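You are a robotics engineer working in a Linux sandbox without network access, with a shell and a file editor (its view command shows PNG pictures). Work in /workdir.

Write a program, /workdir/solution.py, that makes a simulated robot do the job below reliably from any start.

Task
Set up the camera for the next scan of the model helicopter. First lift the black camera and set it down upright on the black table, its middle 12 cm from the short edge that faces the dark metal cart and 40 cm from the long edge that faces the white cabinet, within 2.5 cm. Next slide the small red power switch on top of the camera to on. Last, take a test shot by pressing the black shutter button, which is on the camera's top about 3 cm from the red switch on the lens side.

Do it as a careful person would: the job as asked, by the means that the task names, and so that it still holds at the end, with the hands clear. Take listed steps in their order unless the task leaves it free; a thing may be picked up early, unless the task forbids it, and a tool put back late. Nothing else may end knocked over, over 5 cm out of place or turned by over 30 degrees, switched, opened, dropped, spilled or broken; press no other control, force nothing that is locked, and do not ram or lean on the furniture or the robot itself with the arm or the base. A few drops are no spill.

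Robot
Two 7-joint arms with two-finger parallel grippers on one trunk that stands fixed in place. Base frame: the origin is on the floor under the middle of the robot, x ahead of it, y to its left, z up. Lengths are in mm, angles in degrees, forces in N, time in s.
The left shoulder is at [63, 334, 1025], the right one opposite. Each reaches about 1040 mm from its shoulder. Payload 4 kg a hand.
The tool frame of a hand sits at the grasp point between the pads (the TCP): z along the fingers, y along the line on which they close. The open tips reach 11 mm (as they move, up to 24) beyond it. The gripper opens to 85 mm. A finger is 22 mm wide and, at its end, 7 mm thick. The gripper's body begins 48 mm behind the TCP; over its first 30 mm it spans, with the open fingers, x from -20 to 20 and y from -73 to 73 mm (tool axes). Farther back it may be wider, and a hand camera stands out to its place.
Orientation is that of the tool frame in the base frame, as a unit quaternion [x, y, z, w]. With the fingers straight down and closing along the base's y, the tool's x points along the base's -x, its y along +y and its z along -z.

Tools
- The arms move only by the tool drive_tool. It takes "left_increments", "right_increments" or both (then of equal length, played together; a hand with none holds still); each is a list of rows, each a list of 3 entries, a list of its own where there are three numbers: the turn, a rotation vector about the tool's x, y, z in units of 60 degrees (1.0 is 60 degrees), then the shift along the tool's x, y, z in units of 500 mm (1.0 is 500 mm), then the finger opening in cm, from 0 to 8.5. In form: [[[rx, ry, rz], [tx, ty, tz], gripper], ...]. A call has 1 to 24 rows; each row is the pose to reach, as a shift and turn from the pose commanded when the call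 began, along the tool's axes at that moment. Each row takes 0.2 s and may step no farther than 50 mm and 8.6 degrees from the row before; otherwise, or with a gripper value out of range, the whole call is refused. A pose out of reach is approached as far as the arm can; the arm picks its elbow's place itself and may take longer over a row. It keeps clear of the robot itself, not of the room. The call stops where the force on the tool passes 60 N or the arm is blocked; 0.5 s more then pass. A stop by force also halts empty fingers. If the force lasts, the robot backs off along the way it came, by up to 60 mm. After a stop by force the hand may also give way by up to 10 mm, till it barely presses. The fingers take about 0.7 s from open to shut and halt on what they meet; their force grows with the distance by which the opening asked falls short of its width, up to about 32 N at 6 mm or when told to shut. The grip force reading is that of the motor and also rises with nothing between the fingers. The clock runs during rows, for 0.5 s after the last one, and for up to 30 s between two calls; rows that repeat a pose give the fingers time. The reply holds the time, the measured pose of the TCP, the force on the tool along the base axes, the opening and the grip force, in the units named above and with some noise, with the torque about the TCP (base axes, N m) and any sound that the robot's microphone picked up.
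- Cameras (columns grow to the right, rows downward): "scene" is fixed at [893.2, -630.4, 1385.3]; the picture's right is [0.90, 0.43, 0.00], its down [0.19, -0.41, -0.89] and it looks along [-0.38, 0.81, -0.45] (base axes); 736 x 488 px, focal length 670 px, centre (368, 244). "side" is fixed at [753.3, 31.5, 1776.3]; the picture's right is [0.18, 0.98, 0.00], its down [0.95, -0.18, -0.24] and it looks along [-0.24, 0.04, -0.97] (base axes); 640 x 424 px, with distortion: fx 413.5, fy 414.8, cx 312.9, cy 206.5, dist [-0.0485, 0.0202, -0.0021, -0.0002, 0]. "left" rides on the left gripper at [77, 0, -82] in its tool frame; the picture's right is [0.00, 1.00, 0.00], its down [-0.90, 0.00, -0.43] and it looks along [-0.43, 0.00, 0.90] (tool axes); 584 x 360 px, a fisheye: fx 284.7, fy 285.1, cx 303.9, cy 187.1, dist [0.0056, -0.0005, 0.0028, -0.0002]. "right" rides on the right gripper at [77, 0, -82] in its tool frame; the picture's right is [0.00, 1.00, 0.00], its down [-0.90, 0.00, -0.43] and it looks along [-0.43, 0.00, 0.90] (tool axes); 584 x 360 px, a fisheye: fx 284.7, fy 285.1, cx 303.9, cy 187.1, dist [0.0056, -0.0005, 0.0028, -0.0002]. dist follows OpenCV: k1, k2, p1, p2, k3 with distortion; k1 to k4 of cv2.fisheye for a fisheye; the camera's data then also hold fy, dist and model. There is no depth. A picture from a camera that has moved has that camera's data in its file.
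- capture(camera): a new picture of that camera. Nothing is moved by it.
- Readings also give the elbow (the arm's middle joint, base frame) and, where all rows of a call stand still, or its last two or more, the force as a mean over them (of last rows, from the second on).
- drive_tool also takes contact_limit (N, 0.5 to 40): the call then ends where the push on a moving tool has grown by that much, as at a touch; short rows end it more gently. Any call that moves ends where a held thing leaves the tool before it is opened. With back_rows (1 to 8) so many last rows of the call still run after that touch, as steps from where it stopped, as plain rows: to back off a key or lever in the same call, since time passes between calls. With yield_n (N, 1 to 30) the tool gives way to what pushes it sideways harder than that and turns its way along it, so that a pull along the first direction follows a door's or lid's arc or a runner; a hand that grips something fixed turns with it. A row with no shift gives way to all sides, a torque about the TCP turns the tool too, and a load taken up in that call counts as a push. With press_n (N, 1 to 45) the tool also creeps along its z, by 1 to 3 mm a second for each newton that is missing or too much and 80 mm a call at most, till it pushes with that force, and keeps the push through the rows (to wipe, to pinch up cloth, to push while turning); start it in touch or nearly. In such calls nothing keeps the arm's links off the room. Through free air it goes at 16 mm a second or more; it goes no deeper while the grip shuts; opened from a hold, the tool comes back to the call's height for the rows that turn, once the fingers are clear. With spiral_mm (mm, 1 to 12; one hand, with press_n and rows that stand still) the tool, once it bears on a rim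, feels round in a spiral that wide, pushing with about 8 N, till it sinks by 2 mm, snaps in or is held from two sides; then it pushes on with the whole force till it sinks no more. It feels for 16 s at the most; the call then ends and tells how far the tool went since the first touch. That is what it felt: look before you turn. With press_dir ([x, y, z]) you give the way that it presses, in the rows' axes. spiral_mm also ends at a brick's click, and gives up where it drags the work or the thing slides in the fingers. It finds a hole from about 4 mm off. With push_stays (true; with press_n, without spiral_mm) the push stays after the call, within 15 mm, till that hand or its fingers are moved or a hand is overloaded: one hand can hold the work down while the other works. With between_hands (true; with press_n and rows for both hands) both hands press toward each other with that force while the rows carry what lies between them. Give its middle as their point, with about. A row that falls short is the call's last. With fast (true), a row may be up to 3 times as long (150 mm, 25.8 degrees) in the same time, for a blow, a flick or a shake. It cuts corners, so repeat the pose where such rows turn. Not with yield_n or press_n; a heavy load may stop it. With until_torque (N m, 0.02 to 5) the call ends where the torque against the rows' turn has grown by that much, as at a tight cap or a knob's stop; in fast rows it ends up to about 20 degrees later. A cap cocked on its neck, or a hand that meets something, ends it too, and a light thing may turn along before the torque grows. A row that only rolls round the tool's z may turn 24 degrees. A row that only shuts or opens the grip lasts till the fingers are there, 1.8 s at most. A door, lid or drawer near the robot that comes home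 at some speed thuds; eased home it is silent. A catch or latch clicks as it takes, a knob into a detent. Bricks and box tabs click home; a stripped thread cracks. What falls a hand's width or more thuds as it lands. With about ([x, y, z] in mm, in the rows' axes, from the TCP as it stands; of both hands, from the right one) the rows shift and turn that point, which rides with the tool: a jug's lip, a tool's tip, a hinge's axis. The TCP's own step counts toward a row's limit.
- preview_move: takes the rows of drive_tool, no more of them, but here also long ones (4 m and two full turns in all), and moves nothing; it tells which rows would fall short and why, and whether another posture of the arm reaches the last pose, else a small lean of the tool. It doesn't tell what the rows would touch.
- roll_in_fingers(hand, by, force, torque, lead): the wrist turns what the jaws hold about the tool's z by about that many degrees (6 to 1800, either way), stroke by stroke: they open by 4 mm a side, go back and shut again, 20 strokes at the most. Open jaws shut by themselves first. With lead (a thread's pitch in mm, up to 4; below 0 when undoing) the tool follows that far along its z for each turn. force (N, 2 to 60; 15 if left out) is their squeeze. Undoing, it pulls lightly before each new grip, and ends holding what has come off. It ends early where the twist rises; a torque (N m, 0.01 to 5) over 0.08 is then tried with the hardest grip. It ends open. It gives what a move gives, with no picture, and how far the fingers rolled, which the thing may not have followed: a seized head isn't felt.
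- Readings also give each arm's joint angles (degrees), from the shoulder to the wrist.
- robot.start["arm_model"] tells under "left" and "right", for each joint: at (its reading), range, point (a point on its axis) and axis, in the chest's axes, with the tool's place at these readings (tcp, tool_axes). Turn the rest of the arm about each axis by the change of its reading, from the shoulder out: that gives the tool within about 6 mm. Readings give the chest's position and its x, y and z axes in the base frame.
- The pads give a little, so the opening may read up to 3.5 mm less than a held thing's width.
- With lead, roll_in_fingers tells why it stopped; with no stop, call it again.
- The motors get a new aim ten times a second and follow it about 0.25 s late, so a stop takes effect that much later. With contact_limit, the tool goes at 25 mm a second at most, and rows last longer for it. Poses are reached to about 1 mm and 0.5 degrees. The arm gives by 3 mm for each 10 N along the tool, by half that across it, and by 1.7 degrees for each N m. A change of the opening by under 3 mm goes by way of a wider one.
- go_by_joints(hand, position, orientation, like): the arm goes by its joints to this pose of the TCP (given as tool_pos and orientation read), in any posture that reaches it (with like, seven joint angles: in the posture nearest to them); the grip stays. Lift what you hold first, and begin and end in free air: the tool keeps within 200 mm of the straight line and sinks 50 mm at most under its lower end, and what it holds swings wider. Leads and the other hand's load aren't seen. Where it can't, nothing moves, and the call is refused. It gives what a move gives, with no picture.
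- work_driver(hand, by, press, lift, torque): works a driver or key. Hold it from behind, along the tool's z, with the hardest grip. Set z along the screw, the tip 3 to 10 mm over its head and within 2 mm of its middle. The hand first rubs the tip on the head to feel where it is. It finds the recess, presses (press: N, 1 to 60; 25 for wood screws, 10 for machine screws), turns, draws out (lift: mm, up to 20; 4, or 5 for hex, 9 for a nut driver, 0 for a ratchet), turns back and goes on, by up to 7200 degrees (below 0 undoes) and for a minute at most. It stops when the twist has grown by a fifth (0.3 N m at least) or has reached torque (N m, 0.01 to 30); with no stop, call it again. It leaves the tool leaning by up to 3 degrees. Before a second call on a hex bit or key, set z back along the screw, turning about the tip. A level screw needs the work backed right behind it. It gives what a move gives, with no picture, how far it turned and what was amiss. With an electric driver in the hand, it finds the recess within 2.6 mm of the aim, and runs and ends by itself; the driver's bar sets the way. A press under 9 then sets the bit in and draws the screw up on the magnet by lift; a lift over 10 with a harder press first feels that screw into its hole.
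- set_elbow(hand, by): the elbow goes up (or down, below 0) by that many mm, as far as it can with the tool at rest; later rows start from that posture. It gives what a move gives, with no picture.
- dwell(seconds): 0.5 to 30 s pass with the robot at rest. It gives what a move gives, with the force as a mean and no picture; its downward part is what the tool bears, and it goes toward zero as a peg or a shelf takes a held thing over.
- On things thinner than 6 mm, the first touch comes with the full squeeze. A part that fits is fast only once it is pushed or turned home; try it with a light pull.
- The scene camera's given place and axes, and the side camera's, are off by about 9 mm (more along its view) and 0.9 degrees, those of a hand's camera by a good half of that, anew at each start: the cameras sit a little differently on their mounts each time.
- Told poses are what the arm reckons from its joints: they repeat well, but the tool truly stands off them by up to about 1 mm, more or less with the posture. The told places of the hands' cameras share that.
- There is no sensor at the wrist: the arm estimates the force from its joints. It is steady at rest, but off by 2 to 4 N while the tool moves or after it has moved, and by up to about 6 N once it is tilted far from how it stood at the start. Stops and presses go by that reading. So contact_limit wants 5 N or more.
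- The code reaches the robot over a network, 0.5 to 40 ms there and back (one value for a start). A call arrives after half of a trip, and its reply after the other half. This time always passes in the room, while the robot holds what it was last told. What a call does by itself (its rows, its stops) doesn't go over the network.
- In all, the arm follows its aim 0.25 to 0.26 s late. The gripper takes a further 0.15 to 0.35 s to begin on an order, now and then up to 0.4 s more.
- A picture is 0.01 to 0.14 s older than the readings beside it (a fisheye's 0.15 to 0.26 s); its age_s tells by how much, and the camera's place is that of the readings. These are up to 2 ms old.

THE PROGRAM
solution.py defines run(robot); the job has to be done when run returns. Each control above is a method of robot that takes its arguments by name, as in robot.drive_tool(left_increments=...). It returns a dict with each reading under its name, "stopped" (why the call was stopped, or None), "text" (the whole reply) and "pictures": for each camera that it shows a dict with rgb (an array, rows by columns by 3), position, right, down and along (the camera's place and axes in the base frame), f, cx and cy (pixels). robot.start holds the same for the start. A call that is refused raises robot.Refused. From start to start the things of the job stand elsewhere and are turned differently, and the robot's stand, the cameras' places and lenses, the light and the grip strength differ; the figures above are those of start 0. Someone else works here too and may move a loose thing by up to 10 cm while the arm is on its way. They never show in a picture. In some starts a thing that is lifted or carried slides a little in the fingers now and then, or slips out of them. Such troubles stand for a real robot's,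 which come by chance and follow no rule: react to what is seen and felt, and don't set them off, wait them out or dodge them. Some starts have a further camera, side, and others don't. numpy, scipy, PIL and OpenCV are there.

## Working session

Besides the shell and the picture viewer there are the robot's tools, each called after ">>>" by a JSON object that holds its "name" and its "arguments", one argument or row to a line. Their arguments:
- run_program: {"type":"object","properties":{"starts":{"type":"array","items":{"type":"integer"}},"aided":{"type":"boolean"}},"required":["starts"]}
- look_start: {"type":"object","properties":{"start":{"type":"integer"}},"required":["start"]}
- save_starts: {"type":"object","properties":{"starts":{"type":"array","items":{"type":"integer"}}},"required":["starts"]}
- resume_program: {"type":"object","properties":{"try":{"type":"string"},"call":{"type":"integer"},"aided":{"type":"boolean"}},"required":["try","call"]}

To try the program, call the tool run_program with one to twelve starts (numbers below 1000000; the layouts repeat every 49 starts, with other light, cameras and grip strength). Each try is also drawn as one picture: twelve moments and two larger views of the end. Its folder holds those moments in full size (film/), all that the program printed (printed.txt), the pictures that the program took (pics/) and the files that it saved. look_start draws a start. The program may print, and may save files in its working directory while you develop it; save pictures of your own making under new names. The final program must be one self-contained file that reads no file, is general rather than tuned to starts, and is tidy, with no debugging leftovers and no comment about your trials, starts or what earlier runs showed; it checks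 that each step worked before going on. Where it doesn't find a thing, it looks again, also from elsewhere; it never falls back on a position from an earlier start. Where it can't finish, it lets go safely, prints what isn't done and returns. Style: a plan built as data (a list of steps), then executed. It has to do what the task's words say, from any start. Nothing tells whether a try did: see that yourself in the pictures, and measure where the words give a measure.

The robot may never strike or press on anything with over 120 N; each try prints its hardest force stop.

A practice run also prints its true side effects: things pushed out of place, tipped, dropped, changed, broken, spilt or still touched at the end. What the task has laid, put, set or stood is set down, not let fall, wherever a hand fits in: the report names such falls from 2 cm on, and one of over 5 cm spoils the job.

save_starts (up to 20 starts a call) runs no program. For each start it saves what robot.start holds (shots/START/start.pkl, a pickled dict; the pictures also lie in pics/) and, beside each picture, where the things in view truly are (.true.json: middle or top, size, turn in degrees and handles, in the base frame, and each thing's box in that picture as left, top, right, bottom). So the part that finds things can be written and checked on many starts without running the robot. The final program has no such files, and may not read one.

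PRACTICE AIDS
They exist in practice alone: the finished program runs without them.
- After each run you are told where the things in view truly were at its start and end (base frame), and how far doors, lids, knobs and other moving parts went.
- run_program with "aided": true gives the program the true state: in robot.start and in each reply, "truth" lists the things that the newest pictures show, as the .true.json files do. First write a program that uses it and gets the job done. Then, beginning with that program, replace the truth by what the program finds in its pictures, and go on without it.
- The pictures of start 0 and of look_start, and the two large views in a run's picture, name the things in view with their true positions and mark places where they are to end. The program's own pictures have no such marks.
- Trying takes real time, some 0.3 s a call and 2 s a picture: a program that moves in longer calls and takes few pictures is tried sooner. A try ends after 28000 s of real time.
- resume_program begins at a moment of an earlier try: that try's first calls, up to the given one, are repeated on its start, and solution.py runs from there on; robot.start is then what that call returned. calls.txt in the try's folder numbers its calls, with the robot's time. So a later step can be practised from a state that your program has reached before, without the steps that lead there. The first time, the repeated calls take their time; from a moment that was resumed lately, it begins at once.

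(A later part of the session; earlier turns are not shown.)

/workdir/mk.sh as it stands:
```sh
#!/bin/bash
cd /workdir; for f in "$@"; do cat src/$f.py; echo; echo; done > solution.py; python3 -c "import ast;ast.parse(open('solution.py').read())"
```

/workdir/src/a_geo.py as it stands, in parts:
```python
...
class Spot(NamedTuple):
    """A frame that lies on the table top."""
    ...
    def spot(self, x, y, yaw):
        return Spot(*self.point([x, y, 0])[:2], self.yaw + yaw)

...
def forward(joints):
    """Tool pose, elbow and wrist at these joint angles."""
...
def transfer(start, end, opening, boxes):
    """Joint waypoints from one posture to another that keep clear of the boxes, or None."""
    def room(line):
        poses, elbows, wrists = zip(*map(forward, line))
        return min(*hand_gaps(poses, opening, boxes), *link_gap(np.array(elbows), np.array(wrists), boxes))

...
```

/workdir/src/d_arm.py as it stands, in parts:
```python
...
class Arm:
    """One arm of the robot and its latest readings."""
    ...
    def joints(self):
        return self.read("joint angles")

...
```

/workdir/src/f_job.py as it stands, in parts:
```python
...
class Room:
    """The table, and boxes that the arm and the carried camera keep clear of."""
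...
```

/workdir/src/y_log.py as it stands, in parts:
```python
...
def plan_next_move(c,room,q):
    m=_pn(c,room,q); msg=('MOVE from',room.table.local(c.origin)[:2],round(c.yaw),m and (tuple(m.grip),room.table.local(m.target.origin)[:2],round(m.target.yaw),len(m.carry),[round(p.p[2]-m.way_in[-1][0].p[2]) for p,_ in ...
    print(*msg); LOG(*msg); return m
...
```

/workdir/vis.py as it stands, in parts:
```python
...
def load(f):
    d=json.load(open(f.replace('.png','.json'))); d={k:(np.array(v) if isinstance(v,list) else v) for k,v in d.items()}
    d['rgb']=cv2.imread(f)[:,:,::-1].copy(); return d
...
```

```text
truly, parts that move: camera power switch slides from 0 (shut) to 10 (open) mm: 0 at the start, 0 to 10 on the way, 10 at the end; shutter button slides from 0 (shut) to 2 (open) mm: -0 at the start, -0 to 1.5 on the way, -0 at the end; lens flap turns from 0 (shut) to 170 (open) degrees: 170 at the start, 169.9 to 170 on the way, 169.9 at the end; mode dial turns from 0 (shut) to 120 (open) degrees: 0 at the start, 0 to 0 on the way, 0 at the end; battery lid turns from 0 (shut) to 110 (open) degrees: -0 at the start, -0 to -0 on the way, -0 at the end; battery lid latch slides from 0 (shut) to 14 (open) mm: 0 at the start, 0 to 0 on the way, 0 at the end; zoom ring turns from 0 (shut) to 70 (open) degrees: 0 at the start, 0 to 0 on the way, 0 at the end; upper rotor turns from 0 (shut) to 360 (open) degrees: 0 at the start, 0 to 0 on the way, 0 at the end
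Done: move the left arm out of the way.
Done: find the table.
Done: measure the table's edges.
Done: find the helicopter and its rotor blade.
MOVE from [ 99.8 125.1] -64 ((1, 60), array([433.3, 117. ]), -20, 11, [38, 38, 38, 38, 18, 18, 18, 18, 18, 18, 18])
Done: lift the camera and set it down at its place.
Done: slide the power switch to on.
Done: press the shutter button.
Done: take the hand away and check the result.

start 64: the program ran to its end; ended at 193 s after 142 calls; force stops 0; side effects: none; picture: runs/019_start64/film.png
truly, at the start (base frame, mm): camera middle [599.0, -65.0, 804.0], turned -68.0 degrees; black table top [818.0, 835.0, 750.0], turned -90.0 degrees; camera power switch middle [639.0, -24.0, 843.0], slid to 0.0 (shut 0.0, open 10.0); shutter button middle [606.0, -39.0, 839.0], slid to -0.0 (shut 0.0, open 2.0); lens flap middle [535.0, -107.0, 900.0], turned to 170.0 degrees (shut 0.0, open 170.0); zoom ring middle [581.0, -87.0, 800.0], turned to 0.0 degrees (shut 0.0, open 70.0); battery lid middle [604.0, -6.0, 827.0], turned to -0.0 degrees (shut 0.0, open 110.0); mode dial middle [657.0, -99.0, 844.0], turned to 0.0 degrees (shut 0.0, open 120.0)
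truly, at the end (base frame, mm): camera middle [834.0, -33.0, 804.0], turned 70.0 degrees; black table top [818.0, 835.0, 750.0], turned -90.0 degrees; camera power switch middle [786.0, -40.0, 843.0], slid to 10.0 (shut 0.0, open 10.0); shutter button middle [811.0, -47.0, 839.0], slid to -0.0 (shut 0.0, open 2.0); lens flap middle [919.0, -48.0, 897.0], turned to 158.2 degrees (shut 0.0, open 170.0); battery lid middle [791.0, -73.0, 827.0], turned to -0.0 degrees (shut 0.0, open 110.0); mode dial middle [814.0, 32.0, 844.0], turned to 0.0 degrees (shut 0.0, open 120.0); battery lid latch middle [790.0, -97.0, 806.0], slid to 0.0 (shut 0.0, open 14.0); zoom ring middle [863.0, -28.0, 800.0], turned to 0.0 degrees (shut 0.0, open 70.0); upper rotor middle [845.0, 285.0, 944.0], turned to 0.0 degrees (shut 0.0, open 360.0); lower rotor middle [841.0, 287.0, 913.0], turned to -0.0 degrees (shut 0.0, open 360.0); model helicopter middle [835.0, 290.0, 886.0], turned -78.0 degrees; rotor switch middle [860.0, 300.0, 885.0], slid to 0.0 (shut 0.0, open 12.0); tape strip middle [530.0, 424.0, 750.0], turned -90.0 degrees
truly, parts that move: camera power switch slides from 0 (shut) to 10 (open) mm: 0 at the start, 0 to 10 on the way, 10 at the end; shutter button slides from 0 (shut) to 2 (open) mm: -0 at the start, -0 to 1.5 on the way, -0 at the end; lens flap turns from 0 (shut) to 170 (open) degrees: 170 at the start, 158.2 to 170 on the way, 158.2 at the end; zoom ring turns from 0 (shut) to 70 (open) degrees: 0 at the start, 0 to 0 on the way, 0 at the end; battery lid turns from 0 (shut) to 110 (open) degrees: -0 at the start, -0 to -0 on the way, -0 at the end; mode dial turns from 0 (shut) to 120 (open) degrees: 0 at the start, 0 to 0 on the way, 0 at the end;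 battery lid latch slides from 0 (shut) to 14 (open) mm: 0 at the start, 0 to 0 on the way, 0 at the end; upper rotor turns from 0 (shut) to 360 (open) degrees: 0 at the start, 0 to 0 on the way, 0 at the end
Done: move the left arm out of the way.
Done: find the table.
Done: measure the table's edges.
Done: find the helicopter and its rotor blade.
MOVE from [197.9  84.1] -158 ((1, 0), array([150.,  72.]), -35, 11, [38, 38, 38, 38, 38, 38, 38, 38, 38, 38, 18])
The camera slipped out of the fingers.
MOVE from [177.6 109.4] -81 ((1, 60), array([433.2, 117. ]), -20, 11, [38, 38, 38, 18, 18, 18, 18, 18, 38, 38, 18])
Done: lift the camera and set it down at its place.
Done: slide the power switch to on.
Done: press the shutter button.
Done: take the hand away and check the result.

start 65: the program ran to its end; ended at 185 s after 142 calls; force stops 0; side effects: none; picture: runs/019_start65/film.png
truly, at the start (base frame, mm): camera middle [540.0, -43.0, 804.0], turned -173.0 degrees; black table top [817.0, 885.0, 750.0], turned -90.0 degrees; camera power switch middle [569.0, -93.0, 843.0], slid to 0.0 (shut 0.0, open 10.0); shutter button middle [563.0, -57.0, 839.0], slid to -0.0 (shut 0.0, open 2.0); lens flap middle [516.0, 30.0, 900.0], turned to 170.0 degrees (shut 0.0, open 170.0); mode dial middle [491.0, -91.0, 844.0], turned to 0.0 degrees (shut 0.0, open 120.0); zoom ring middle [523.0, -20.0, 800.0], turned to 0.0 degrees (shut 0.0, open 70.0); battery lid middle [595.0, -63.0, 827.0], turned to -0.0 degrees (shut 0.0, open 110.0); battery lid latch middle [617.0, -54.0, 806.0], slid to 0.0 (shut 0.0, open 14.0)
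truly, at the end (base frame, mm): camera middle [835.0, 19.0, 804.0], turned 70.0 degrees; black table top [817.0, 885.0, 750.0], turned -90.0 degrees; camera power switch middle [787.0, 13.0, 843.0], slid to 10.0 (shut 0.0, open 10.0); shutter button middle [812.0, 5.0, 839.0], slid to -0.0 (shut 0.0, open 2.0); lens flap middle [911.0, 7.0, 899.0], turned to 169.7 degrees (shut 0.0, open 170.0); battery lid middle [791.0, -21.0, 827.0], turned to -0.0 degrees (shut 0.0, open 110.0); mode dial middle [814.0, 84.0, 844.0], turned to 0.0 degrees (shut 0.0, open 120.0); battery lid latch middle [790.0, -45.0, 806.0], slid to 0.0 (shut 0.0, open 14.0); zoom ring middle [863.0, 24.0, 800.0], turned to 0.0 degrees (shut 0.0, open 70.0); large rock middle [637.0, 458.0, 800.0], turned -110.0 degrees; tape strip middle [529.0, 475.0, 750.0], turned -90.0 degrees; upper rotor middle [845.0, 335.0, 944.0], turned to 0.0 degrees (shut 0.0, open 360.0); lower rotor middle [841.0, 337.0, 913.0], turned to -0.0 degrees (shut 0.0, open 360.0); model helicopter middle [835.0, 340.0, 886.0], turned -78.0 degrees; tape strip middle [613.0, 567.0, 750.0], turned 0.0 degrees; rotor switch middle [860.0, 350.0, 885.0], slid to 0.0 (shut 0.0, open 12.0)
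truly, parts that move: camera power switch slides from 0 (shut) to 10 (open) mm: 0 at the start, 0 to 10 on the way, 10 at the end; shutter button slides from 0 (shut) to 2 (open) mm: -0 at the start, -0 to 1.5 on the way, -0 at the end; lens flap turns from 0 (shut) to 170 (open) degrees: 170 at the start, 169.7 to 170 on the way, 169.7 at the end; mode dial turns from 0 (shut) to 120 (open) degrees: 0 at the start, 0 to 0 on the way, 0 at the end; zoom ring turns from 0 (shut) to 70 (open) degrees: 0 at the start, 0 to 0 on the way, 0 at the end; battery lid turns from 0 (shut) to 110 (open) degrees: -0 at the start, -0 to -0 on the way, -0 at the end; battery lid latch slides from 0 (shut) to 14 (open) mm: 0 at the start, 0 to 0 on the way, 0 at the end; upper rotor turns from 0 (shut) to 360 (open) degrees: 0 at the start, 0 to 0 on the way, 0 at the end
Done: move the left arm out of the way.
Done: find the table.
Done: measure the table's edges.
Done: find the helicopter and its rotor blade.
MOVE from [139.2  54.9] 98 ((1, 0), array([150.,  72.]), -35, 11, [38, 38, 38, 38, 38, 38, 38, 38, 38, 38, 18])
MOVE from [150.5  73.8] -35 ((1, 60), array([436.1, 117. ]), -20, 11, [38, 38, 38, 38, 18, 18, 18, 18, 38, 38, 18])
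Done: lift the camera and set it down at its place.
Done: slide the power switch to on.
Done: press the shutter button.
Done: take the hand away and check the result.

start 67: the program ran to its end; ended at 225 s after 163 calls; force stops 0; side effects: none; picture: runs/019_start67/film.png
truly, at the start (base frame, mm): camera middle [521.0, 15.0, 804.0], turned -112.0 degrees; black table top [868.0, 885.0, 750.0], turned -90.0 degrees; camera power switch middle [579.0, 16.0, 843.0], slid to 0.0 (shut 0.0, open 10.0); shutter button middle [545.0, 28.0, 839.0], slid to -0.0 (shut 0.0, open 2.0); lens flap middle [446.0, 30.0, 900.0], turned to 170.0 degrees (shut 0.0, open 170.0); mode dial middle [539.0, -50.0, 844.0], turned to 0.0 degrees (shut 0.0, open 120.0); battery lid middle [566.0, 53.0, 827.0], turned to -0.0 degrees (shut 0.0, open 110.0); zoom ring middle [493.0, 11.0, 800.0], turned to 0.0 degrees (shut 0.0, open 70.0); battery lid latch middle [568.0, 78.0, 806.0], slid to 0.0 (shut 0.0, open 14.0)
truly, at the end (base frame, mm): camera middle [884.0, 19.0, 804.0], turned 56.0 degrees; black table top [868.0, 885.0, 750.0], turned -90.0 degrees; camera power switch middle [836.0, 25.0, 843.0], slid to 10.0 (shut 0.0, open 10.0); shutter button middle [858.0, 11.0, 839.0], slid to -0.0 (shut 0.0, open 2.0); lens flap middle [954.0, -12.0, 899.0], turned to 169.8 degrees (shut 0.0, open 170.0); battery lid middle [832.0, -9.0, 827.0], turned to -0.0 degrees (shut 0.0, open 110.0); mode dial middle [881.0, 87.0, 844.0], turned to 0.0 degrees (shut 0.0, open 120.0); battery lid latch middle [825.0, -32.0, 806.0], slid to 0.0 (shut 0.0, open 14.0); zoom ring middle [913.0, 17.0, 800.0], turned to 0.0 degrees (shut 0.0, open 70.0);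 upper rotor middle [895.0, 335.0, 944.0], turned to 0.0 degrees (shut 0.0, open 360.0); lower rotor middle [891.0, 337.0, 913.0], turned to -0.0 degrees (shut 0.0, open 360.0); model helicopter middle [885.0, 340.0, 886.0], turned -78.0 degrees; rotor switch middle [910.0, 350.0, 885.0], slid to 0.0 (shut 0.0, open 12.0)
truly, parts that move: camera power switch slides from 0 (shut) to 10 (open) mm: 0 at the start, 0 to 10 on the way, 10 at the end; shutter button slides from 0 (shut) to 2 (open) mm: -0 at the start, -0 to 1.5 on the way, -0 at the end; lens flap turns from 0 (shut) to 170 (open) degrees: 170 at the start, 169.8 to 170 on the way, 169.8 at the end; mode dial turns from 0 (shut) to 120 (open) degrees: 0 at the start, 0 to 0 on the way, 0 at the end; battery lid turns from 0 (shut) to 110 (open) degrees: -0 at the start, -0 to -0 on the way, -0 at the end; zoom ring turns from 0 (shut) to 70 (open) degrees: 0 at the start, 0 to 0 on the way, 0 at the end; battery lid latch slides from 0 (shut) to 14 (open) mm: 0 at the start, 0 to 0 on the way, 0 at the end; upper rotor turns from 0 (shut) to 360 (open) degrees: 0 at the start, 0 to 0 on the way, 0 at the end
Done: move the left arm out of the way.
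Done: find the table.
Done: measure the table's edges.
Done: find the helicopter and its rotor blade.
MOVE from [ 69.3 113.8] 158 ((1, 0), array([110.,  72.]), -35, 14, [38, 38, 38, 38, 38, 38, 38, 38, 38, 38, 38, 38, 38, 18])
MOVE from [110.1  72.4] -35 ((1, 78), array([430.8, 117. ]), -34, 14, [38, 38, 38, 38, 18, 18, 18, 18, 18, 38, 18, 18, 18, 18])
Done: lift the camera and set it down at its place.
Done: slide the power switch to on.
Done: press the shutter button.
Done: take the hand away and check the result.

start 69: the program ran to its end; ended at 176 s after 140 calls; force stops 0; side effects: none; picture: runs/019_start69/film.png
truly, at the start (base frame, mm): camera middle [642.0, 37.0, 804.0], turned 30.0 degrees; black table top [818.0, 885.0, 750.0], turned -90.0 degrees; camera power switch middle [596.0, 72.0, 843.0], slid to 0.0 (shut 0.0, open 10.0); shutter button middle [615.0, 42.0, 839.0], slid to -0.0 (shut 0.0, open 2.0); battery lid middle [583.0, 35.0, 827.0], turned to -0.0 degrees (shut 0.0, open 110.0); mode dial middle [668.0, 100.0, 844.0], turned to 0.0 degrees (shut 0.0, open 120.0); battery lid latch middle [566.0, 17.0, 806.0], slid to 0.0 (shut 0.0, open 14.0); lens flap middle [691.0, -21.0, 900.0], turned to 170.0 degrees (shut 0.0, open 170.0)
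truly, at the end (base frame, mm): camera middle [836.0, 18.0, 804.0], turned 56.0 degrees; black table top [818.0, 885.0, 750.0], turned -90.0 degrees; camera power switch middle [788.0, 24.0, 843.0], slid to 10.0 (shut 0.0, open 10.0); shutter button middle [810.0, 10.0, 839.0], slid to -0.0 (shut 0.0, open 2.0); lens flap middle [906.0, -13.0, 899.0], turned to 169.1 degrees (shut 0.0, open 170.0); battery lid middle [784.0, -10.0, 827.0], turned to -0.0 degrees (shut 0.0, open 110.0); mode dial middle [833.0, 86.0, 844.0], turned to 0.0 degrees (shut 0.0, open 120.0); battery lid latch middle [776.0, -33.0, 806.0], slid to 0.0 (shut 0.0, open 14.0); zoom ring middle [864.0, 15.0, 800.0], turned to 0.0 degrees (shut 0.0, open 70.0); upper rotor middle [845.0, 335.0, 944.0], turned to 0.0 degrees (shut 0.0, open 360.0); lower rotor middle [841.0, 337.0, 913.0], turned to -0.0 degrees (shut 0.0, open 360.0); model helicopter middle [835.0, 340.0, 886.0], turned -78.0 degrees; rotor switch middle [860.0, 350.0, 885.0], slid to 0.0 (shut 0.0, open 12.0); tape strip middle [530.0, 474.0, 750.0], turned -90.0 degrees; large rock middle [637.0, 458.0, 800.0], turned -110.0 degrees
truly, parts that move: camera power switch slides from 0 (shut) to 10 (open) mm: 0 at the start, 0 to 10 on the way, 10 at the end; shutter button slides from 0 (shut) to 2 (open) mm: -0 at the start, -0 to 1.5 on the way, -0 at the end; battery lid turns from 0 (shut) to 110 (open) degrees: -0 at the start, -0 to -0 on the way, -0 at the end; mode dial turns from 0 (shut) to 120 (open) degrees: 0 at the start, 0 to 0 on the way, 0 at the end; battery lid latch slides from 0 (shut) to 14 (open) mm: 0 at the start, 0 to 0 on the way, 0 at the end; lens flap turns from 0 (shut) to 170 (open) degrees: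 170 at the start, 169.1 to 170 on the way, 169.1 at the end; zoom ring turns from 0 (shut) to 70 (open) degrees: 0 at the start, 0 to 0 on the way, 0 at the end; upper rotor turns from 0 (shut) to 360 (open) degrees: 0 at the start, 0 to 0 on the way, 0 at the end
Done: move the left arm out of the way.
Done: find the table.
Done: measure the table's edges.
Done: find the helicopter and its rotor blade.
MOVE from [240.6 136.8] -60 ((1, 78), array([434.7, 117. ]), -34, 12, [18, 18, 18, 18, 18, 18, 18, 38, 18, 18, 18, 18])
The camera slipped out of the fingers.
MOVE from [289.2  77.6] -49 ((1, 78), array([434.7, 117. ]), -34, 10, [18, 18, 18, 18, 18, 38, 18, 18, 18, 18])
Done: lift the camera and set it down at its place.
Done: slide the power switch to on.
Done: press the shutter button.
Done: take the hand away and check the result.

start 71: the program ran to its end; ended at 144 s after 114 calls; force stops 0; side effects: none; picture: runs/019_start71/film.png
truly, at the start (base frame, mm): camera middle [517.0, 15.0, 804.0], turned 14.0 degrees; black table top [768.0, 885.0, 750.0], turned -90.0 degrees; camera power switch middle [482.0, 61.0, 843.0], slid to 0.0 (shut 0.0, open 10.0); shutter button middle [493.0, 27.0, 839.0], slid to -0.0 (shut 0.0, open 2.0); lens flap middle [550.0, -54.0, 900.0], turned to 170.0 degrees (shut 0.0, open 170.0); battery lid middle [460.0, 29.0, 827.0], turned to -0.0 degrees (shut 0.0, open 110.0); mode dial middle [559.0, 69.0, 844.0], turned to 0.0 degrees (shut 0.0, open 120.0); battery lid latch middle [439.0, 16.0, 806.0], slid to 0.0 (shut 0.0, open 14.0)
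truly, at the end (base frame, mm): camera middle [785.0, 18.0, 804.0], turned 70.0 degrees; black table top [768.0, 885.0, 750.0], turned -90.0 degrees; camera power switch middle [737.0, 12.0, 843.0], slid to 10.0 (shut 0.0, open 10.0); shutter button middle [762.0, 4.0, 839.0], slid to -0.0 (shut 0.0, open 2.0); lens flap middle [861.0, 6.0, 899.0], turned to 169.9 degrees (shut 0.0, open 170.0); battery lid middle [742.0, -22.0, 827.0], turned to -0.0 degrees (shut 0.0, open 110.0); mode dial middle [765.0, 83.0, 844.0], turned to 0.0 degrees (shut 0.0, open 120.0); battery lid latch middle [740.0, -46.0, 806.0], slid to 0.0 (shut 0.0, open 14.0); zoom ring middle [814.0, 23.0, 800.0], turned to 0.0 degrees (shut 0.0, open 70.0); upper rotor middle [795.0, 335.0, 944.0], turned to 0.0 degrees (shut 0.0, open 360.0); lower rotor middle [791.0, 337.0, 913.0], turned to -0.0 degrees (shut 0.0, open 360.0); model helicopter middle [785.0, 340.0, 886.0], turned -78.0 degrees; rotor switch middle [810.0, 350.0, 885.0], slid to 0.0 (shut 0.0, open 12.0); tape strip middle [480.0, 474.0, 750.0], turned -90.0 degrees; large rock middle [587.0, 458.0, 800.0], turned -110.0 degrees
truly, parts that move: camera power switch slides from 0 (shut) to 10 (open) mm: 0 at the start, 0 to 10 on the way, 10 at the end; shutter button slides from 0 (shut) to 2 (open) mm: -0 at the start, -0 to 1.5 on the way, -0 at the end; lens flap turns from 0 (shut) to 170 (open) degrees: 170 at the start, 169.9 to 170 on the way, 169.9 at the end; battery lid turns from 0 (shut) to 110 (open) degrees: -0 at the start, -0 to -0 on the way, -0 at the end; mode dial turns from 0 (shut) to 120 (open) degrees: 0 at the start, 0 to 0 on the way, 0 at the end; battery lid latch slides from 0 (shut) to 14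 (open) mm: 0 at the start, 0 to 0 on the way, 0 at the end; zoom ring turns from 0 (shut) to 70 (open) degrees: 0 at the start, 0 to 0 on the way, 0 at the end; upper rotor turns from 0 (shut) to 360 (open) degrees: 0 at the start, 0 to 0 on the way, 0 at the end
Done: move the left arm out of the way.
Done: find the table.
Done: measure the table's edges.
Done: find the helicopter and its rotor blade.
MOVE from [165.3 114.2] -76 ((1, 60), array([433.9, 117. ]), -20, 12, [38, 38, 38, 38, 18, 18, 18, 18, 18, 38, 38, 18])
Done: lift the camera and set it down at its place.
Done: slide the power switch to on.
Done: press the shutter button.
Done: take the hand away and check the result.
```

```bash
cd /workdir && awk '/^MOVE/{n++} n==1' runs/019_start64/log.txt | cut -c1-210 | tail -24; echo; grep -h "REFUSED" runs/019_*/log.txt; grep -c "sight.* False \[" runs/019_*/log.txt | tr '\n' ' '; ls runs/019_start64/pics | grep png | tr '\n' ' '
```

```text
t42.4 reach True [ 594.6 -147.  1038.1] err [-0.2  0.   0.3] F [ 0.2 -0.4 -1.6] w 76.3 g 0.0 q [-45.  46. -60.  98. -33.  38.  77.] dq 2 
t44.9 reach True [ 597.2 -104.7 1059.6] err [-0.1  0.3  0. ] F [-1.1  1.  -1.4] w 76.3 g 0.0 q [-32.  41. -54.  85. -22.  50.  42.] dq 1 
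t47.5 reach True [ 598.9  -79.  1090.1] err [0.  0.1 0.5] F [-1.7 -0.7 -2.8] w 76.3 g 0.0 q [-20.  37. -50.  72.  -9.  61.   6.] dq 1 
t50.0 reach True [ 613.8  -68.6 1053.4] err [-0.2  0.2 -0.1] F [-1.6  0.1 -1.3] w 76.3 g 0.1 q [ -8.  42. -44.  60.   2.  73. -30.] dq 1 
t52.6 reach True [ 629.7  -63.1 1019.9] err [0.3 0.3 0.1] F [-2.5 -0.3 -1. ] w 76.3 g 0.1 q [  5.  48. -37.  47.  13.  84. -66.] dq 3 
t55.1 reach True [638.7 -56.7 999.9] err [ 0.3  0.4 -0.1] F [-2.5  0.5 -0.1] w 76.3 g 0.0 q [  17.   53.  -31.   35.   24.   95. -102.] dq 4 
sight 8 True [ 599.9  -63.7 -157.1] False score 0 ERR 
t57.5 reach True [638.5 -57.1 960.5] err [ 0.1 -0.   0.4] F [-0.7  0.8 -2. ] w 76.3 g 0.0 q [  16.   54.  -30.   43.   24.   88. -104.] dq 5 
sight 9 True [ 599.4  -63.5 -157.8] False score 0 ERR 
t59.7 reach True [638.8 -57.2 920.1] err [ 0.4 -0.1 -0.2] F [-1.1 -0.4 -0.3] w 76.3 g 0.0 q [  14.   55.  -32.   48.   26.   82. -106.] dq 4 
sight 10 True [ 599.5  -63.7 -157.3] False score 0 ERR 
t63.9 glide True [637.9 -56.9 859.7] err [-0.7 -0.8 -0.6] F [-2.9 -1.  -2. ] w 76.3 g 0.0 q [  14.   58.  -30.   54.   26.   74. -106.]  
t65.7 glide True [637.9 -56.4 859.9] err  F [-2.1 -1.8  0.7] w 56.2 g 44.3 q [  14.   58.  -30.   54.   26.   74. -106.]  
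t67.7 glide True [640.1 -56.5 898. ] err [ 1.5 -0.4 -0.3] F [ -2.3  -0.5 -11.8] w 56.2 g 44.5 q [  14.   56.  -32.   50.   27.   80. -105.]  
t68.9 reach True [631.3 -49.4 898.1] err [ 1.  -0.  -0.2] F [ -2.    0.2 -10.8] w 56.2 g 44.5 q [ 14.  56. -34.  51.  28.  79. -95.] dq 2 
t70.3 reach True [620.8 -42.5 898. ] err [ 0.7  0.1 -0.3] F [ -1.6   0.7 -10.5] w 56.2 g 44.2 q [ 14.  56. -36.  53.  30.  79. -83.] dq 2 
t71.6 reach True [608.1 -37.  897.6] err [ 0.   0.2 -0.7] F [ -2.7  -0.5 -11.5] w 56.2 g 44.7 q [ 13.  55. -38.  56.  32.  78. -72.] dq 2 
t72.9 reach True [594.5 -33.7 898.1] err [-0.2 -0.1 -0.2] F [ -0.8   0.  -12.5] w 56.2 g 44.4 q [ 13.  54. -38.  59.  30.  77. -59.] dq 1 
t74.3 reach True [580.6 -31.6 898.7] err [0.2 0.4 0.4] F [ -1.1   0.8 -11.9] w 56.2 g 44.5 q [ 14.  52. -38.  62.  30.  75. -48.] dq 1 
t76.6 reach False [565.2 -32.7 898.4] err [-0.4 -0.   0.1] F [-1.  -0.8 -1.5] w 0.0 g 35.9 q [ 13.  50. -38.  67.  30.  72. -36.] dq 1 ['stopped (right hand): the held thing left the tool; the commanded pose is
t78.2 glide True [565.2 -32.7 898.5] err  F [-2.  -0.2 -0.2] w 76.3 g 0.1 q [ 13.  50. -38.  67.  30.  72. -36.]  
t79.7 glide True [564.6 -33.  958.3] err [-0.3 -0.1 -0.4] F [-1.3  0.2 -2. ] w 76.3 g 0.1 q [ 13.  47. -39.  61.  28.  80. -33.]  
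sight 11 True [579.  -39.1 -81.1] False score 0 ERR 
t82.0 reach True [ 565.   -33.2 1000.6] err [ 0.1 -0.3  0.6] F [-1.8  0.  -1. ] w 76.3 g 0.1 q [ 14.  45. -39.  55.  26.  87. -32.] dq 14 

runs/019_start50/log.txt:0 runs/019_start51/log.txt:0 runs/019_start52/log.txt:0 runs/019_start53/log.txt:0 runs/019_start55/log.txt:0 runs/019_start60/log.txt:0 runs/019_start63/log.txt:0 runs/019_start64/log.txt:0 runs/019_start65/log.txt:0 runs/019_start67/log.txt:0 runs/019_start69/log.txt:0 runs/019_start71/log.txt:0 000_left.png 000_right.png 000_scene.png 000_side.png 003_right.png 007_right.png 013_right.png 018_right.png 023_right.png 027_right.png 030_right.png 033_right.png 045_right.png 049_right.png 052_right.png 069_right.png 075_right.png 079_right.png 082_right.png 106_right.png 117_right.png 120_right.png 123_right.png 141_right.png 147_right.png 150_right.png 153_right.png 162_right.png 170_right.png 
```

View /workdir/runs/019_start64/film.png

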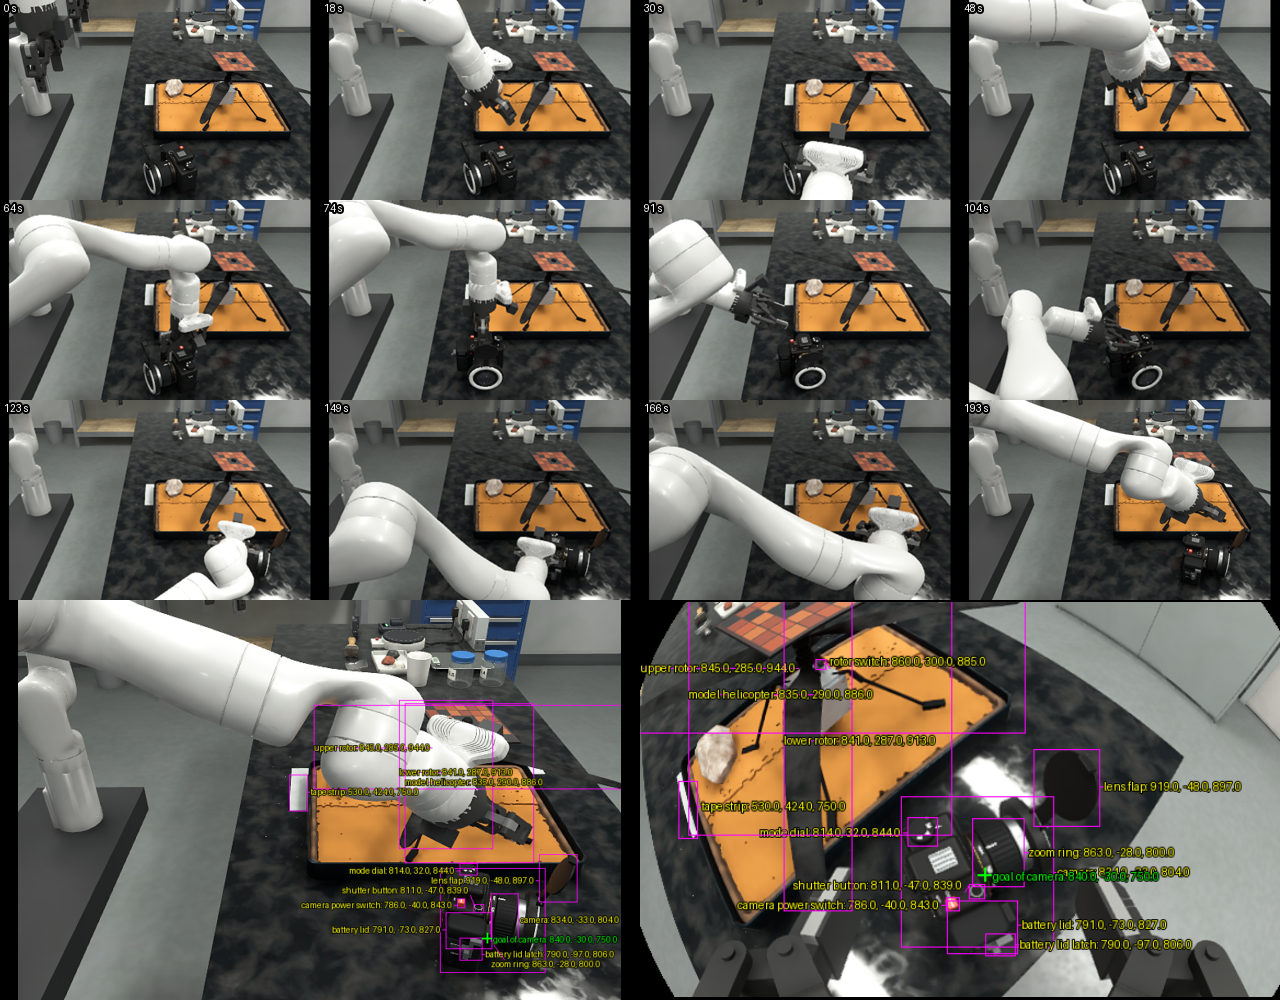

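```bash
cd /workdir && awk '$2>72 && $2<81' runs/019_start64/calls.txt; cat > solution.py <<'EOF'
def run(robot):
    robot.dwell(seconds=0.5)
    r = robot.capture(camera="scene")
    print([(t["name"], t.get("now")) for t in r.get("truth", []) if "flap" in t["name"]])
EOF
```

```text
49 72.9 s go_by_joints
50 74.3 s go_by_joints
51 76.6 s go_by_joints
52 78.2 s drive_tool
53 79.7 s drive_tool
54 80.8 s dwell
55 80.8 s capture
```

>>> {"name": "resume_program", "arguments": {
  "try": "019_start64",
  "call": 50,
  "aided": true
}}

```text
start 64: the program ran to its end; ended at 75 s after 2 calls; force stops 0; side effects: camera is still touched; picture: runs/020_start64/film.png
truly, at the start (base frame, mm): camera middle [599.0, -65.0, 804.0], turned -68.0 degrees; black table top [818.0, 835.0, 750.0], turned -90.0 degrees; camera power switch middle [639.0, -24.0, 843.0], slid to 0.0 (shut 0.0, open 10.0); shutter button middle [606.0, -39.0, 839.0], slid to -0.0 (shut 0.0, open 2.0); lens flap middle [535.0, -107.0, 900.0], turned to 170.0 degrees (shut 0.0, open 170.0); zoom ring middle [581.0, -87.0, 800.0], turned to 0.0 degrees (shut 0.0, open 70.0); battery lid middle [604.0, -6.0, 827.0], turned to -0.0 degrees (shut 0.0, open 110.0); mode dial middle [657.0, -99.0, 844.0], turned to 0.0 degrees (shut 0.0, open 120.0)
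truly, at the end (base frame, mm): camera middle [573.0, -71.0, 842.0], turned 0.0 degrees; black table top [818.0, 835.0, 750.0], turned -90.0 degrees; camera power switch middle [550.0, -18.0, 881.0], slid to 0.0 (shut 0.0, open 10.0); shutter button middle [552.0, -54.0, 877.0], slid to -0.0 (shut 0.0, open 2.0); mode dial middle [627.0, -30.0, 882.0], turned to 0.0 degrees (shut 0.0, open 120.0); battery lid middle [521.0, -44.0, 865.0], turned to -0.0 degrees (shut 0.0, open 110.0); zoom ring middle [587.0, -96.0, 838.0], turned to 0.0 degrees (shut 0.0, open 70.0); battery lid latch middle [497.0, -51.0, 844.0], slid to -0.0 (shut 0.0, open 14.0); lens flap middle [587.0, -146.0, 938.0], turned to 170.0 degrees (shut 0.0, open 170.0); model helicopter middle [835.0, 290.0, 886.0], turned -78.0 degrees; lower rotor middle [841.0, 287.0, 913.0], turned to -0.0 degrees (shut 0.0, open 360.0); upper rotor middle [845.0, 285.0, 944.0], turned to 0.0 degrees (shut 0.0, open 360.0); wooden board middle [807.0, 306.0, 768.0], turned -91.0 degrees; black tray middle [807.0, 306.0, 772.0], turned -91.0 degrees; rotor switch middle [860.0, 300.0, 885.0], slid to 0.0 (shut 0.0, open 12.0); tape strip middle [530.0, 424.0, 750.0], turned -90.0 degrees
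truly, parts that move: camera power switch slides from 0 (shut) to 10 (open) mm: 0 at the start, 0 to 0 on the way, 0 at the end; shutter button slides from 0 (shut) to 2 (open) mm: -0 at the start, -0 to -0 on the way, -0 at the end; lens flap turns from 0 (shut) to 170 (open) degrees: 170 at the start, 170 to 170 on the way, 170 at the end; zoom ring turns from 0 (shut) to 70 (open) degrees: 0 at the start, 0 to 0 on the way, 0 at the end; battery lid turns from 0 (shut) to 110 (open) degrees: -0 at the start, -0 to -0 on the way, -0 at the end; mode dial turns from 0 (shut) to 120 (open) degrees: 0 at the start, 0 to 0 on the way, 0 at the end; battery lid latch slides from 0 (shut) to 14 (open) mm: 0 at the start, 0 to 0 on the way, -0 at the end; upper rotor turns from 0 (shut) to 360 (open) degrees: 0 at the start, 0 to 0 on the way, 0 at the end
[('lens flap', 170.0)]
```

>>> {"name": "resume_program", "arguments": {
  "try": "019_start64",
  "call": 51,
  "aided": true
}}

```text
start 64: the program ran to its end; ended at 78 s after 2 calls; force stops 0; side effects: camera was let fall 3 cm into its place; picture: runs/021_start64/film.png
truly, at the start (base frame, mm): camera middle [599.0, -65.0, 804.0], turned -68.0 degrees; black table top [818.0, 835.0, 750.0], turned -90.0 degrees; camera power switch middle [639.0, -24.0, 843.0], slid to 0.0 (shut 0.0, open 10.0); shutter button middle [606.0, -39.0, 839.0], slid to -0.0 (shut 0.0, open 2.0); lens flap middle [535.0, -107.0, 900.0], turned to 170.0 degrees (shut 0.0, open 170.0); zoom ring middle [581.0, -87.0, 800.0], turned to 0.0 degrees (shut 0.0, open 70.0); battery lid middle [604.0, -6.0, 827.0], turned to -0.0 degrees (shut 0.0, open 110.0); mode dial middle [657.0, -99.0, 844.0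], turned to 0.0 degrees (shut 0.0, open 120.0)
truly, at the end (base frame, mm): camera middle [579.0, -40.0, 804.0], turned 9.0 degrees; black table top [818.0, 835.0, 750.0], turned -90.0 degrees; camera power switch middle [548.0, 9.0, 843.0], slid to 0.1 (shut 0.0, open 10.0); shutter button middle [555.0, -27.0, 839.0], slid to -0.0 (shut 0.0, open 2.0); battery lid middle [523.0, -21.0, 827.0], turned to -0.0 degrees (shut 0.0, open 110.0); mode dial middle [626.0, 9.0, 844.0], turned to 0.0 degrees (shut 0.0, open 120.0); lens flap middle [605.0, -121.0, 898.0], turned to 158.7 degrees (shut 0.0, open 170.0); zoom ring middle [596.0, -63.0, 800.0], turned to 0.0 degrees (shut 0.0, open 70.0); battery lid latch middle [501.0, -32.0, 806.0], slid to -0.0 (shut 0.0, open 14.0); model helicopter middle [835.0, 290.0, 886.0], turned -78.0 degrees; lower rotor middle [841.0, 287.0, 913.0], turned to -0.0 degrees (shut 0.0, open 360.0); upper rotor middle [845.0, 285.0, 944.0], turned to 0.0 degrees (shut 0.0, open 360.0); wooden board middle [807.0, 306.0, 768.0], turned -91.0 degrees; black tray middle [807.0, 306.0, 772.0], turned -91.0 degrees; rotor switch middle [860.0, 300.0, 885.0], slid to 0.0 (shut 0.0, open 12.0); tape strip middle [530.0, 424.0, 750.0], turned -90.0 degrees
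truly, parts that move: camera power switch slides from 0 (shut) to 10 (open) mm: 0 at the start, 0 to 0.1 on the way, 0.1 at the end; shutter button slides from 0 (shut) to 2 (open) mm: -0 at the start, -0 to -0 on the way, -0 at the end; lens flap turns from 0 (shut) to 170 (open) degrees: 170 at the start, 158.7 to 170 on the way, 158.7 at the end; zoom ring turns from 0 (shut) to 70 (open) degrees: 0 at the start, 0 to 0 on the way, 0 at the end; battery lid turns from 0 (shut) to 110 (open) degrees: -0 at the start, -0 to -0 on the way, -0 at the end; mode dial turns from 0 (shut) to 120 (open) degrees: 0 at the start, 0 to 0 on the way, 0 at the end; battery lid latch slides from 0 (shut) to 14 (open) mm: 0 at the start, 0 to 0 on the way, -0 at the end; lower rotor turns from 0 (shut) to 360 (open) degrees: -0 at the start, -0 to -0 on the way, -0 at the end
[('lens flap', 158.7)]
```

```bash
cd /workdir && awk '$2>76 && $2<83' runs/017_start26/calls.txt; cat > src/x_ref.py <<'EOF'
def run(robot):
    arm=Arm(robot,'right'); arm.opening=76.0
    t=Spot(450,-50,0); room=Room(t,832,(153,660,263),t.spot(299,158,63))
    m=plan_next_move(Spot(610.5,54.9,-64.1),room,arm.joints)
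    way=transfer(arm.joints,m.way_in[0][1],76,room.free_air_boxes)
    print(arm.joints.round(),robot.start['left_tool_pos'],robot.start['left_elbow'])
    for q in way:
        p=forward(q)[0]
        try:
            r=robot.go_by_joints(hand='right',position=p.p.tolist(),orientation=Rotation.from_matrix(p.R).as_quat().tolist(),like=q.tolist()); print('ok',q.round(),p.p.round())
        except robot.Refused as e: print('REFUSED',q.round(),p.p.round(),e)
EOF
./mk.sh head a_geo b_things c_plan d_arm e1_picture e2_table e3_things f_job x_ref; python3 - <<'EOF'
import pickle,numpy as np
L=np.array([pickle.load(open(f'/workdir/shots/{n}/start.pkl','rb'))['left_tool_pos'] for n in range(30)]); print(L.min(0),L.max(0))
EOF
```

```text
49 76.6 s go_by_joints
50 78.0 s drive_tool
51 80.5 s go_by_joints
52 81.6 s dwell
53 81.6 s capture
54 82.9 s drive_tool
[ 329.5   90.2 1107.2] [ 430.9  270.3 1201.8]
```

>>> {"name": "resume_program", "arguments": {
  "try": "017_start26",
  "call": 50
}}

```text
start 26: the program ran to its end; ended at 87 s after 4 calls; force stops 0; side effects: none; picture: runs/022_start26/film.png
truly, at the start (base frame, mm): camera middle [555.0, 54.0, 804.0], turned -29.0 degrees; black table top [868.0, 935.0, 750.0], turned -90.0 degrees; camera power switch middle [561.0, 111.0, 843.0], slid to 0.0 (shut 0.0, open 10.0); shutter button middle [545.0, 79.0, 839.0], slid to -0.0 (shut 0.0, open 2.0); lens flap middle [531.0, -19.0, 900.0], turned to 170.0 degrees (shut 0.0, open 170.0); battery lid middle [523.0, 103.0, 827.0], turned to -0.0 degrees (shut 0.0, open 110.0); zoom ring middle [555.0, 25.0, 800.0], turned to 0.0 degrees (shut 0.0, open 70.0); battery lid latch middle [499.0, 108.0, 806.0], slid to 0.0 (shut 0.0, open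 14.0); mode dial middle [622.0, 64.0, 844.0], turned to 0.0 degrees (shut 0.0, open 120.0)
truly, at the end (base frame, mm): camera middle [611.0, 56.0, 804.0], turned 26.0 degrees; black table top [868.0, 935.0, 750.0], turned -90.0 degrees; camera power switch middle [567.0, 93.0, 843.0], slid to 0.0 (shut 0.0, open 10.0); shutter button middle [585.0, 61.0, 839.0], slid to -0.0 (shut 0.0, open 2.0); lens flap middle [657.0, -6.0, 900.0], turned to 170.0 degrees (shut 0.0, open 170.0); battery lid middle [552.0, 57.0, 827.0], turned to -0.0 degrees (shut 0.0, open 110.0); mode dial middle [641.0, 116.0, 844.0], turned to 0.0 degrees (shut 0.0, open 120.0); battery lid latch middle [534.0, 40.0, 806.0], slid to 0.0 (shut 0.0, open 14.0); zoom ring middle [635.0, 39.0, 800.0], turned to 0.0 degrees (shut 0.0, open 70.0)
truly, parts that move: camera power switch slides from 0 (shut) to 10 (open) mm: 0 at the start, 0 to 0 on the way, 0 at the end; shutter button slides from 0 (shut) to 2 (open) mm: -0 at the start, -0 to -0 on the way, -0 at the end; lens flap turns from 0 (shut) to 170 (open) degrees: 170 at the start, 170 to 170 on the way, 170 at the end; battery lid turns from 0 (shut) to 110 (open) degrees: -0 at the start, -0 to -0 on the way, -0 at the end; zoom ring turns from 0 (shut) to 70 (open) degrees: 0 at the start, 0 to 0 on the way, 0 at the end; battery lid latch slides from 0 (shut) to 14 (open) mm: 0 at the start, 0 to 0 on the way, 0 at the end; mode dial turns from 0 (shut) to 120 (open) degrees: 0 at the start, 0 to 0 on the way, 0 at the end; upper rotor turns from 0 (shut) to 360 (open) degrees: 0 at the start, 0 to 0 on the way, 0 at the end
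[ 18.  32.  27.  96. 109. -72. -60.] [337.9, 505.0, 1150.3] [71.0, 340.0, 1444.8]
ok [ 15.  40.   1. 104.  75. -77. -30.] [ 531.   90. 1077.]
REFUSED [ 12.  48. -24. 112.  40. -83.  -0.] [ 549.  133. 1140.] it found no way there; nothing moved
REFUSED [  9.  56. -49. 120.   6. -89.  30.] [ 578.  105. 1103.] it found no way there; nothing moved
ok [  6.  64. -74. 129. -29. -95.  60.] [ 537.   63. 1000.]
```

```bash
cd /workdir && python3 - <<'EOF'
import re,glob,numpy as np
R=[]
for f in glob.glob('runs/01[4-9]_*/log.txt'):
    for l in open(f):
        m=re.search(r'reach True .* q \[(.*?)\] dq (\d+)',l)
        if m:
            q=np.array(m.group(1).split(),float); R.append((-q[5]*np.cos(np.radians(q[6])),int(m.group(2)),f[5:16],q.tolist()))
print(len(R))
for r in sorted(R,reverse=True)[:10]: print(round(r[0]),r[1:])
print()
for r in sorted(R,key=lambda r:-r[1])[:12]: print(round(r[0]),r[1:])
EOF
cat > src/x_ref.py <<'EOF'
def run(robot):
    def go(q):
        q=np.array(q,float); p=forward(q)[0]
        try:
            r=robot.go_by_joints(hand='right',position=p.p.tolist(),orientation=Rotation.from_matrix(p.R).as_quat().tolist(),like=q.tolist())
            return 'ok%d'%np.abs(np.array(r['right_joint angles'])-q).max()
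        except robot.Refused as e: return 'NO'
    base=[0,20,0,90]
    for q5 in (30,0): go(base+[q5,-60,-60])
    for q7 in (-90,-60,-30,0,30,60,90):
        go(base+[0,-55,q7])
        print(q7,[(q6,go(base+[0,q6,q7])) for q6 in (-70,-78,-86,-94,-102,-110)])
        go(base+[0,-55,q7])
EOF
./mk.sh head a_geo b_things c_plan d_arm e1_picture e2_table e3_things f_job x_ref
```

```text
1758
104 (6, '014_start1/', [28.0, 56.0, -28.0, 22.0, -157.0, -105.0, 7.0])
100 (4, '014_start16', [8.0, 56.0, -80.0, 51.0, 57.0, 104.0, 165.0])
99 (1, '018_start24', [24.0, 62.0, -52.0, 22.0, 46.0, 104.0, 162.0])
98 (4, '016_start72', [12.0, 59.0, -57.0, 32.0, 47.0, 101.0, 165.0])
97 (1, '017_start24', [23.0, 61.0, -54.0, 23.0, 48.0, 103.0, 161.0])
93 (1, '017_start17', [42.0, 34.0, 21.0, 41.0, -9.0, 105.0, -152.0])
92 (2, '017_start17', [42.0, 50.0, 20.0, 41.0, -8.0, 104.0, -152.0])
90 (2, '014_start16', [-6.0, 36.0, -68.0, 64.0, 36.0, 99.0, 156.0])
90 (3, '016_start72', [9.0, 61.0, -59.0, 39.0, 48.0, 95.0, 162.0])
90 (3, '018_start24', [21.0, 62.0, -52.0, 32.0, 45.0, 97.0, 158.0])

45 (22, '019_start53', [9.0, 28.0, -58.0, 134.0, -64.0, -62.0, 43.0])
0 (18, '014_start16', [-38.0, 49.0, -71.0, 116.0, -10.0, -1.0, 65.0])
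0 (17, '018_start24', [-36.0, 33.0, -58.0, 96.0, -44.0, -1.0, 103.0])
47 (17, '016_start68', [-9.0, 46.0, -23.0, 104.0, 79.0, -53.0, -27.0])
47 (17, '019_start69', [-12.0, 44.0, -36.0, 120.0, 27.0, -48.0, 13.0])
0 (15, '017_start12', [-30.0, 38.0, -56.0, 107.0, -76.0, 1.0, 113.0])
-74 (14, '019_start64', [14.0, 45.0, -39.0, 55.0, 26.0, 87.0, -32.0])
56 (14, '019_start69', [-4.0, 48.0, -24.0, 120.0, 30.0, -57.0, 9.0])
1 (13, '015_start10', [-25.0, 92.0, -78.0, 82.0, 22.0, -2.0, 68.0])
52 (12, '016_start68', [-8.0, 51.0, -20.0, 105.0, 76.0, -55.0, -20.0])
0 (11, '016_start72', [-33.0, 49.0, -61.0, 95.0, -66.0, -1.0, 117.0])
24 (9, '015_start13', [30.0, 41.0, -38.0, 83.0, -107.0, -74.0, 71.0])
```

>>> {"name": "resume_program", "arguments": {
  "try": "017_start26",
  "call": 51
}}

```text
start 26: the program ran to its end; ended at 176 s after 58 calls; force stops 0; side effects: none; picture: runs/023_start26/film.png
truly, at the start (base frame, mm): camera middle [555.0, 54.0, 804.0], turned -29.0 degrees; black table top [868.0, 935.0, 750.0], turned -90.0 degrees; camera power switch middle [561.0, 111.0, 843.0], slid to 0.0 (shut 0.0, open 10.0); shutter button middle [545.0, 79.0, 839.0], slid to -0.0 (shut 0.0, open 2.0); lens flap middle [531.0, -19.0, 900.0], turned to 170.0 degrees (shut 0.0, open 170.0); battery lid middle [523.0, 103.0, 827.0], turned to -0.0 degrees (shut 0.0, open 110.0); zoom ring middle [555.0, 25.0, 800.0], turned to 0.0 degrees (shut 0.0, open 70.0); battery lid latch middle [499.0, 108.0, 806.0], slid to 0.0 (shut 0.0, open 14.0); mode dial middle [622.0, 64.0, 844.0], turned to 0.0 degrees (shut 0.0, open 120.0)
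truly, at the end (base frame, mm): camera middle [611.0, 56.0, 804.0], turned 26.0 degrees; black table top [868.0, 935.0, 750.0], turned -90.0 degrees; camera power switch middle [567.0, 93.0, 843.0], slid to 0.0 (shut 0.0, open 10.0); shutter button middle [585.0, 61.0, 839.0], slid to -0.0 (shut 0.0, open 2.0)
truly, parts that move: camera power switch slides from 0 (shut) to 10 (open) mm: 0 at the start, 0 to 0 on the way, 0 at the end; shutter button slides from 0 (shut) to 2 (open) mm: -0 at the start, -0 to -0 on the way, -0 at the end; lens flap turns from 0 (shut) to 170 (open) degrees: 170 at the start, 170 to 170 on the way, 170 at the end; battery lid turns from 0 (shut) to 110 (open) degrees: -0 at the start, -0 to -0 on the way, -0 at the end; zoom ring turns from 0 (shut) to 70 (open) degrees: 0 at the start, 0 to 0 on the way, 0 at the end; battery lid latch slides from 0 (shut) to 14 (open) mm: 0 at the start, 0 to 0 on the way, 0 at the end; mode dial turns from 0 (shut) to 120 (open) degrees: 0 at the start, 0 to 0 on the way, 0 at the end
-90 [(-70, 'ok1'), (-78, 'ok1'), (-86, 'ok2'), (-94, 'ok2'), (-102, 'ok2'), (-110, 'ok2')]
-60 [(-70, 'ok0'), (-78, 'ok0'), (-86, 'ok0'), (-94, 'ok0'), (-102, 'ok0'), (-110, 'ok0')]
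-30 [(-70, 'ok1'), (-78, 'ok1'), (-86, 'ok0'), (-94, 'ok0'), (-102, 'ok0'), (-110, 'ok0')]
0 [(-70, 'ok1'), (-78, 'ok1'), (-86, 'ok1'), (-94, 'ok1'), (-102, 'ok1'), (-110, 'ok1')]
30 [(-70, 'ok0'), (-78, 'ok0'), (-86, 'ok0'), (-94, 'ok0'), (-102, 'ok0'), (-110, 'ok0')]
60 [(-70, 'ok1'), (-78, 'ok1'), (-86, 'ok1'), (-94, 'ok1'), (-102, 'ok1'), (-110, 'ok1')]
90 [(-70, 'ok2'), (-78, 'ok2'), (-86, 'ok2'), (-94, 'ok2'), (-102, 'ok2'), (-110, 'ok2')]
```

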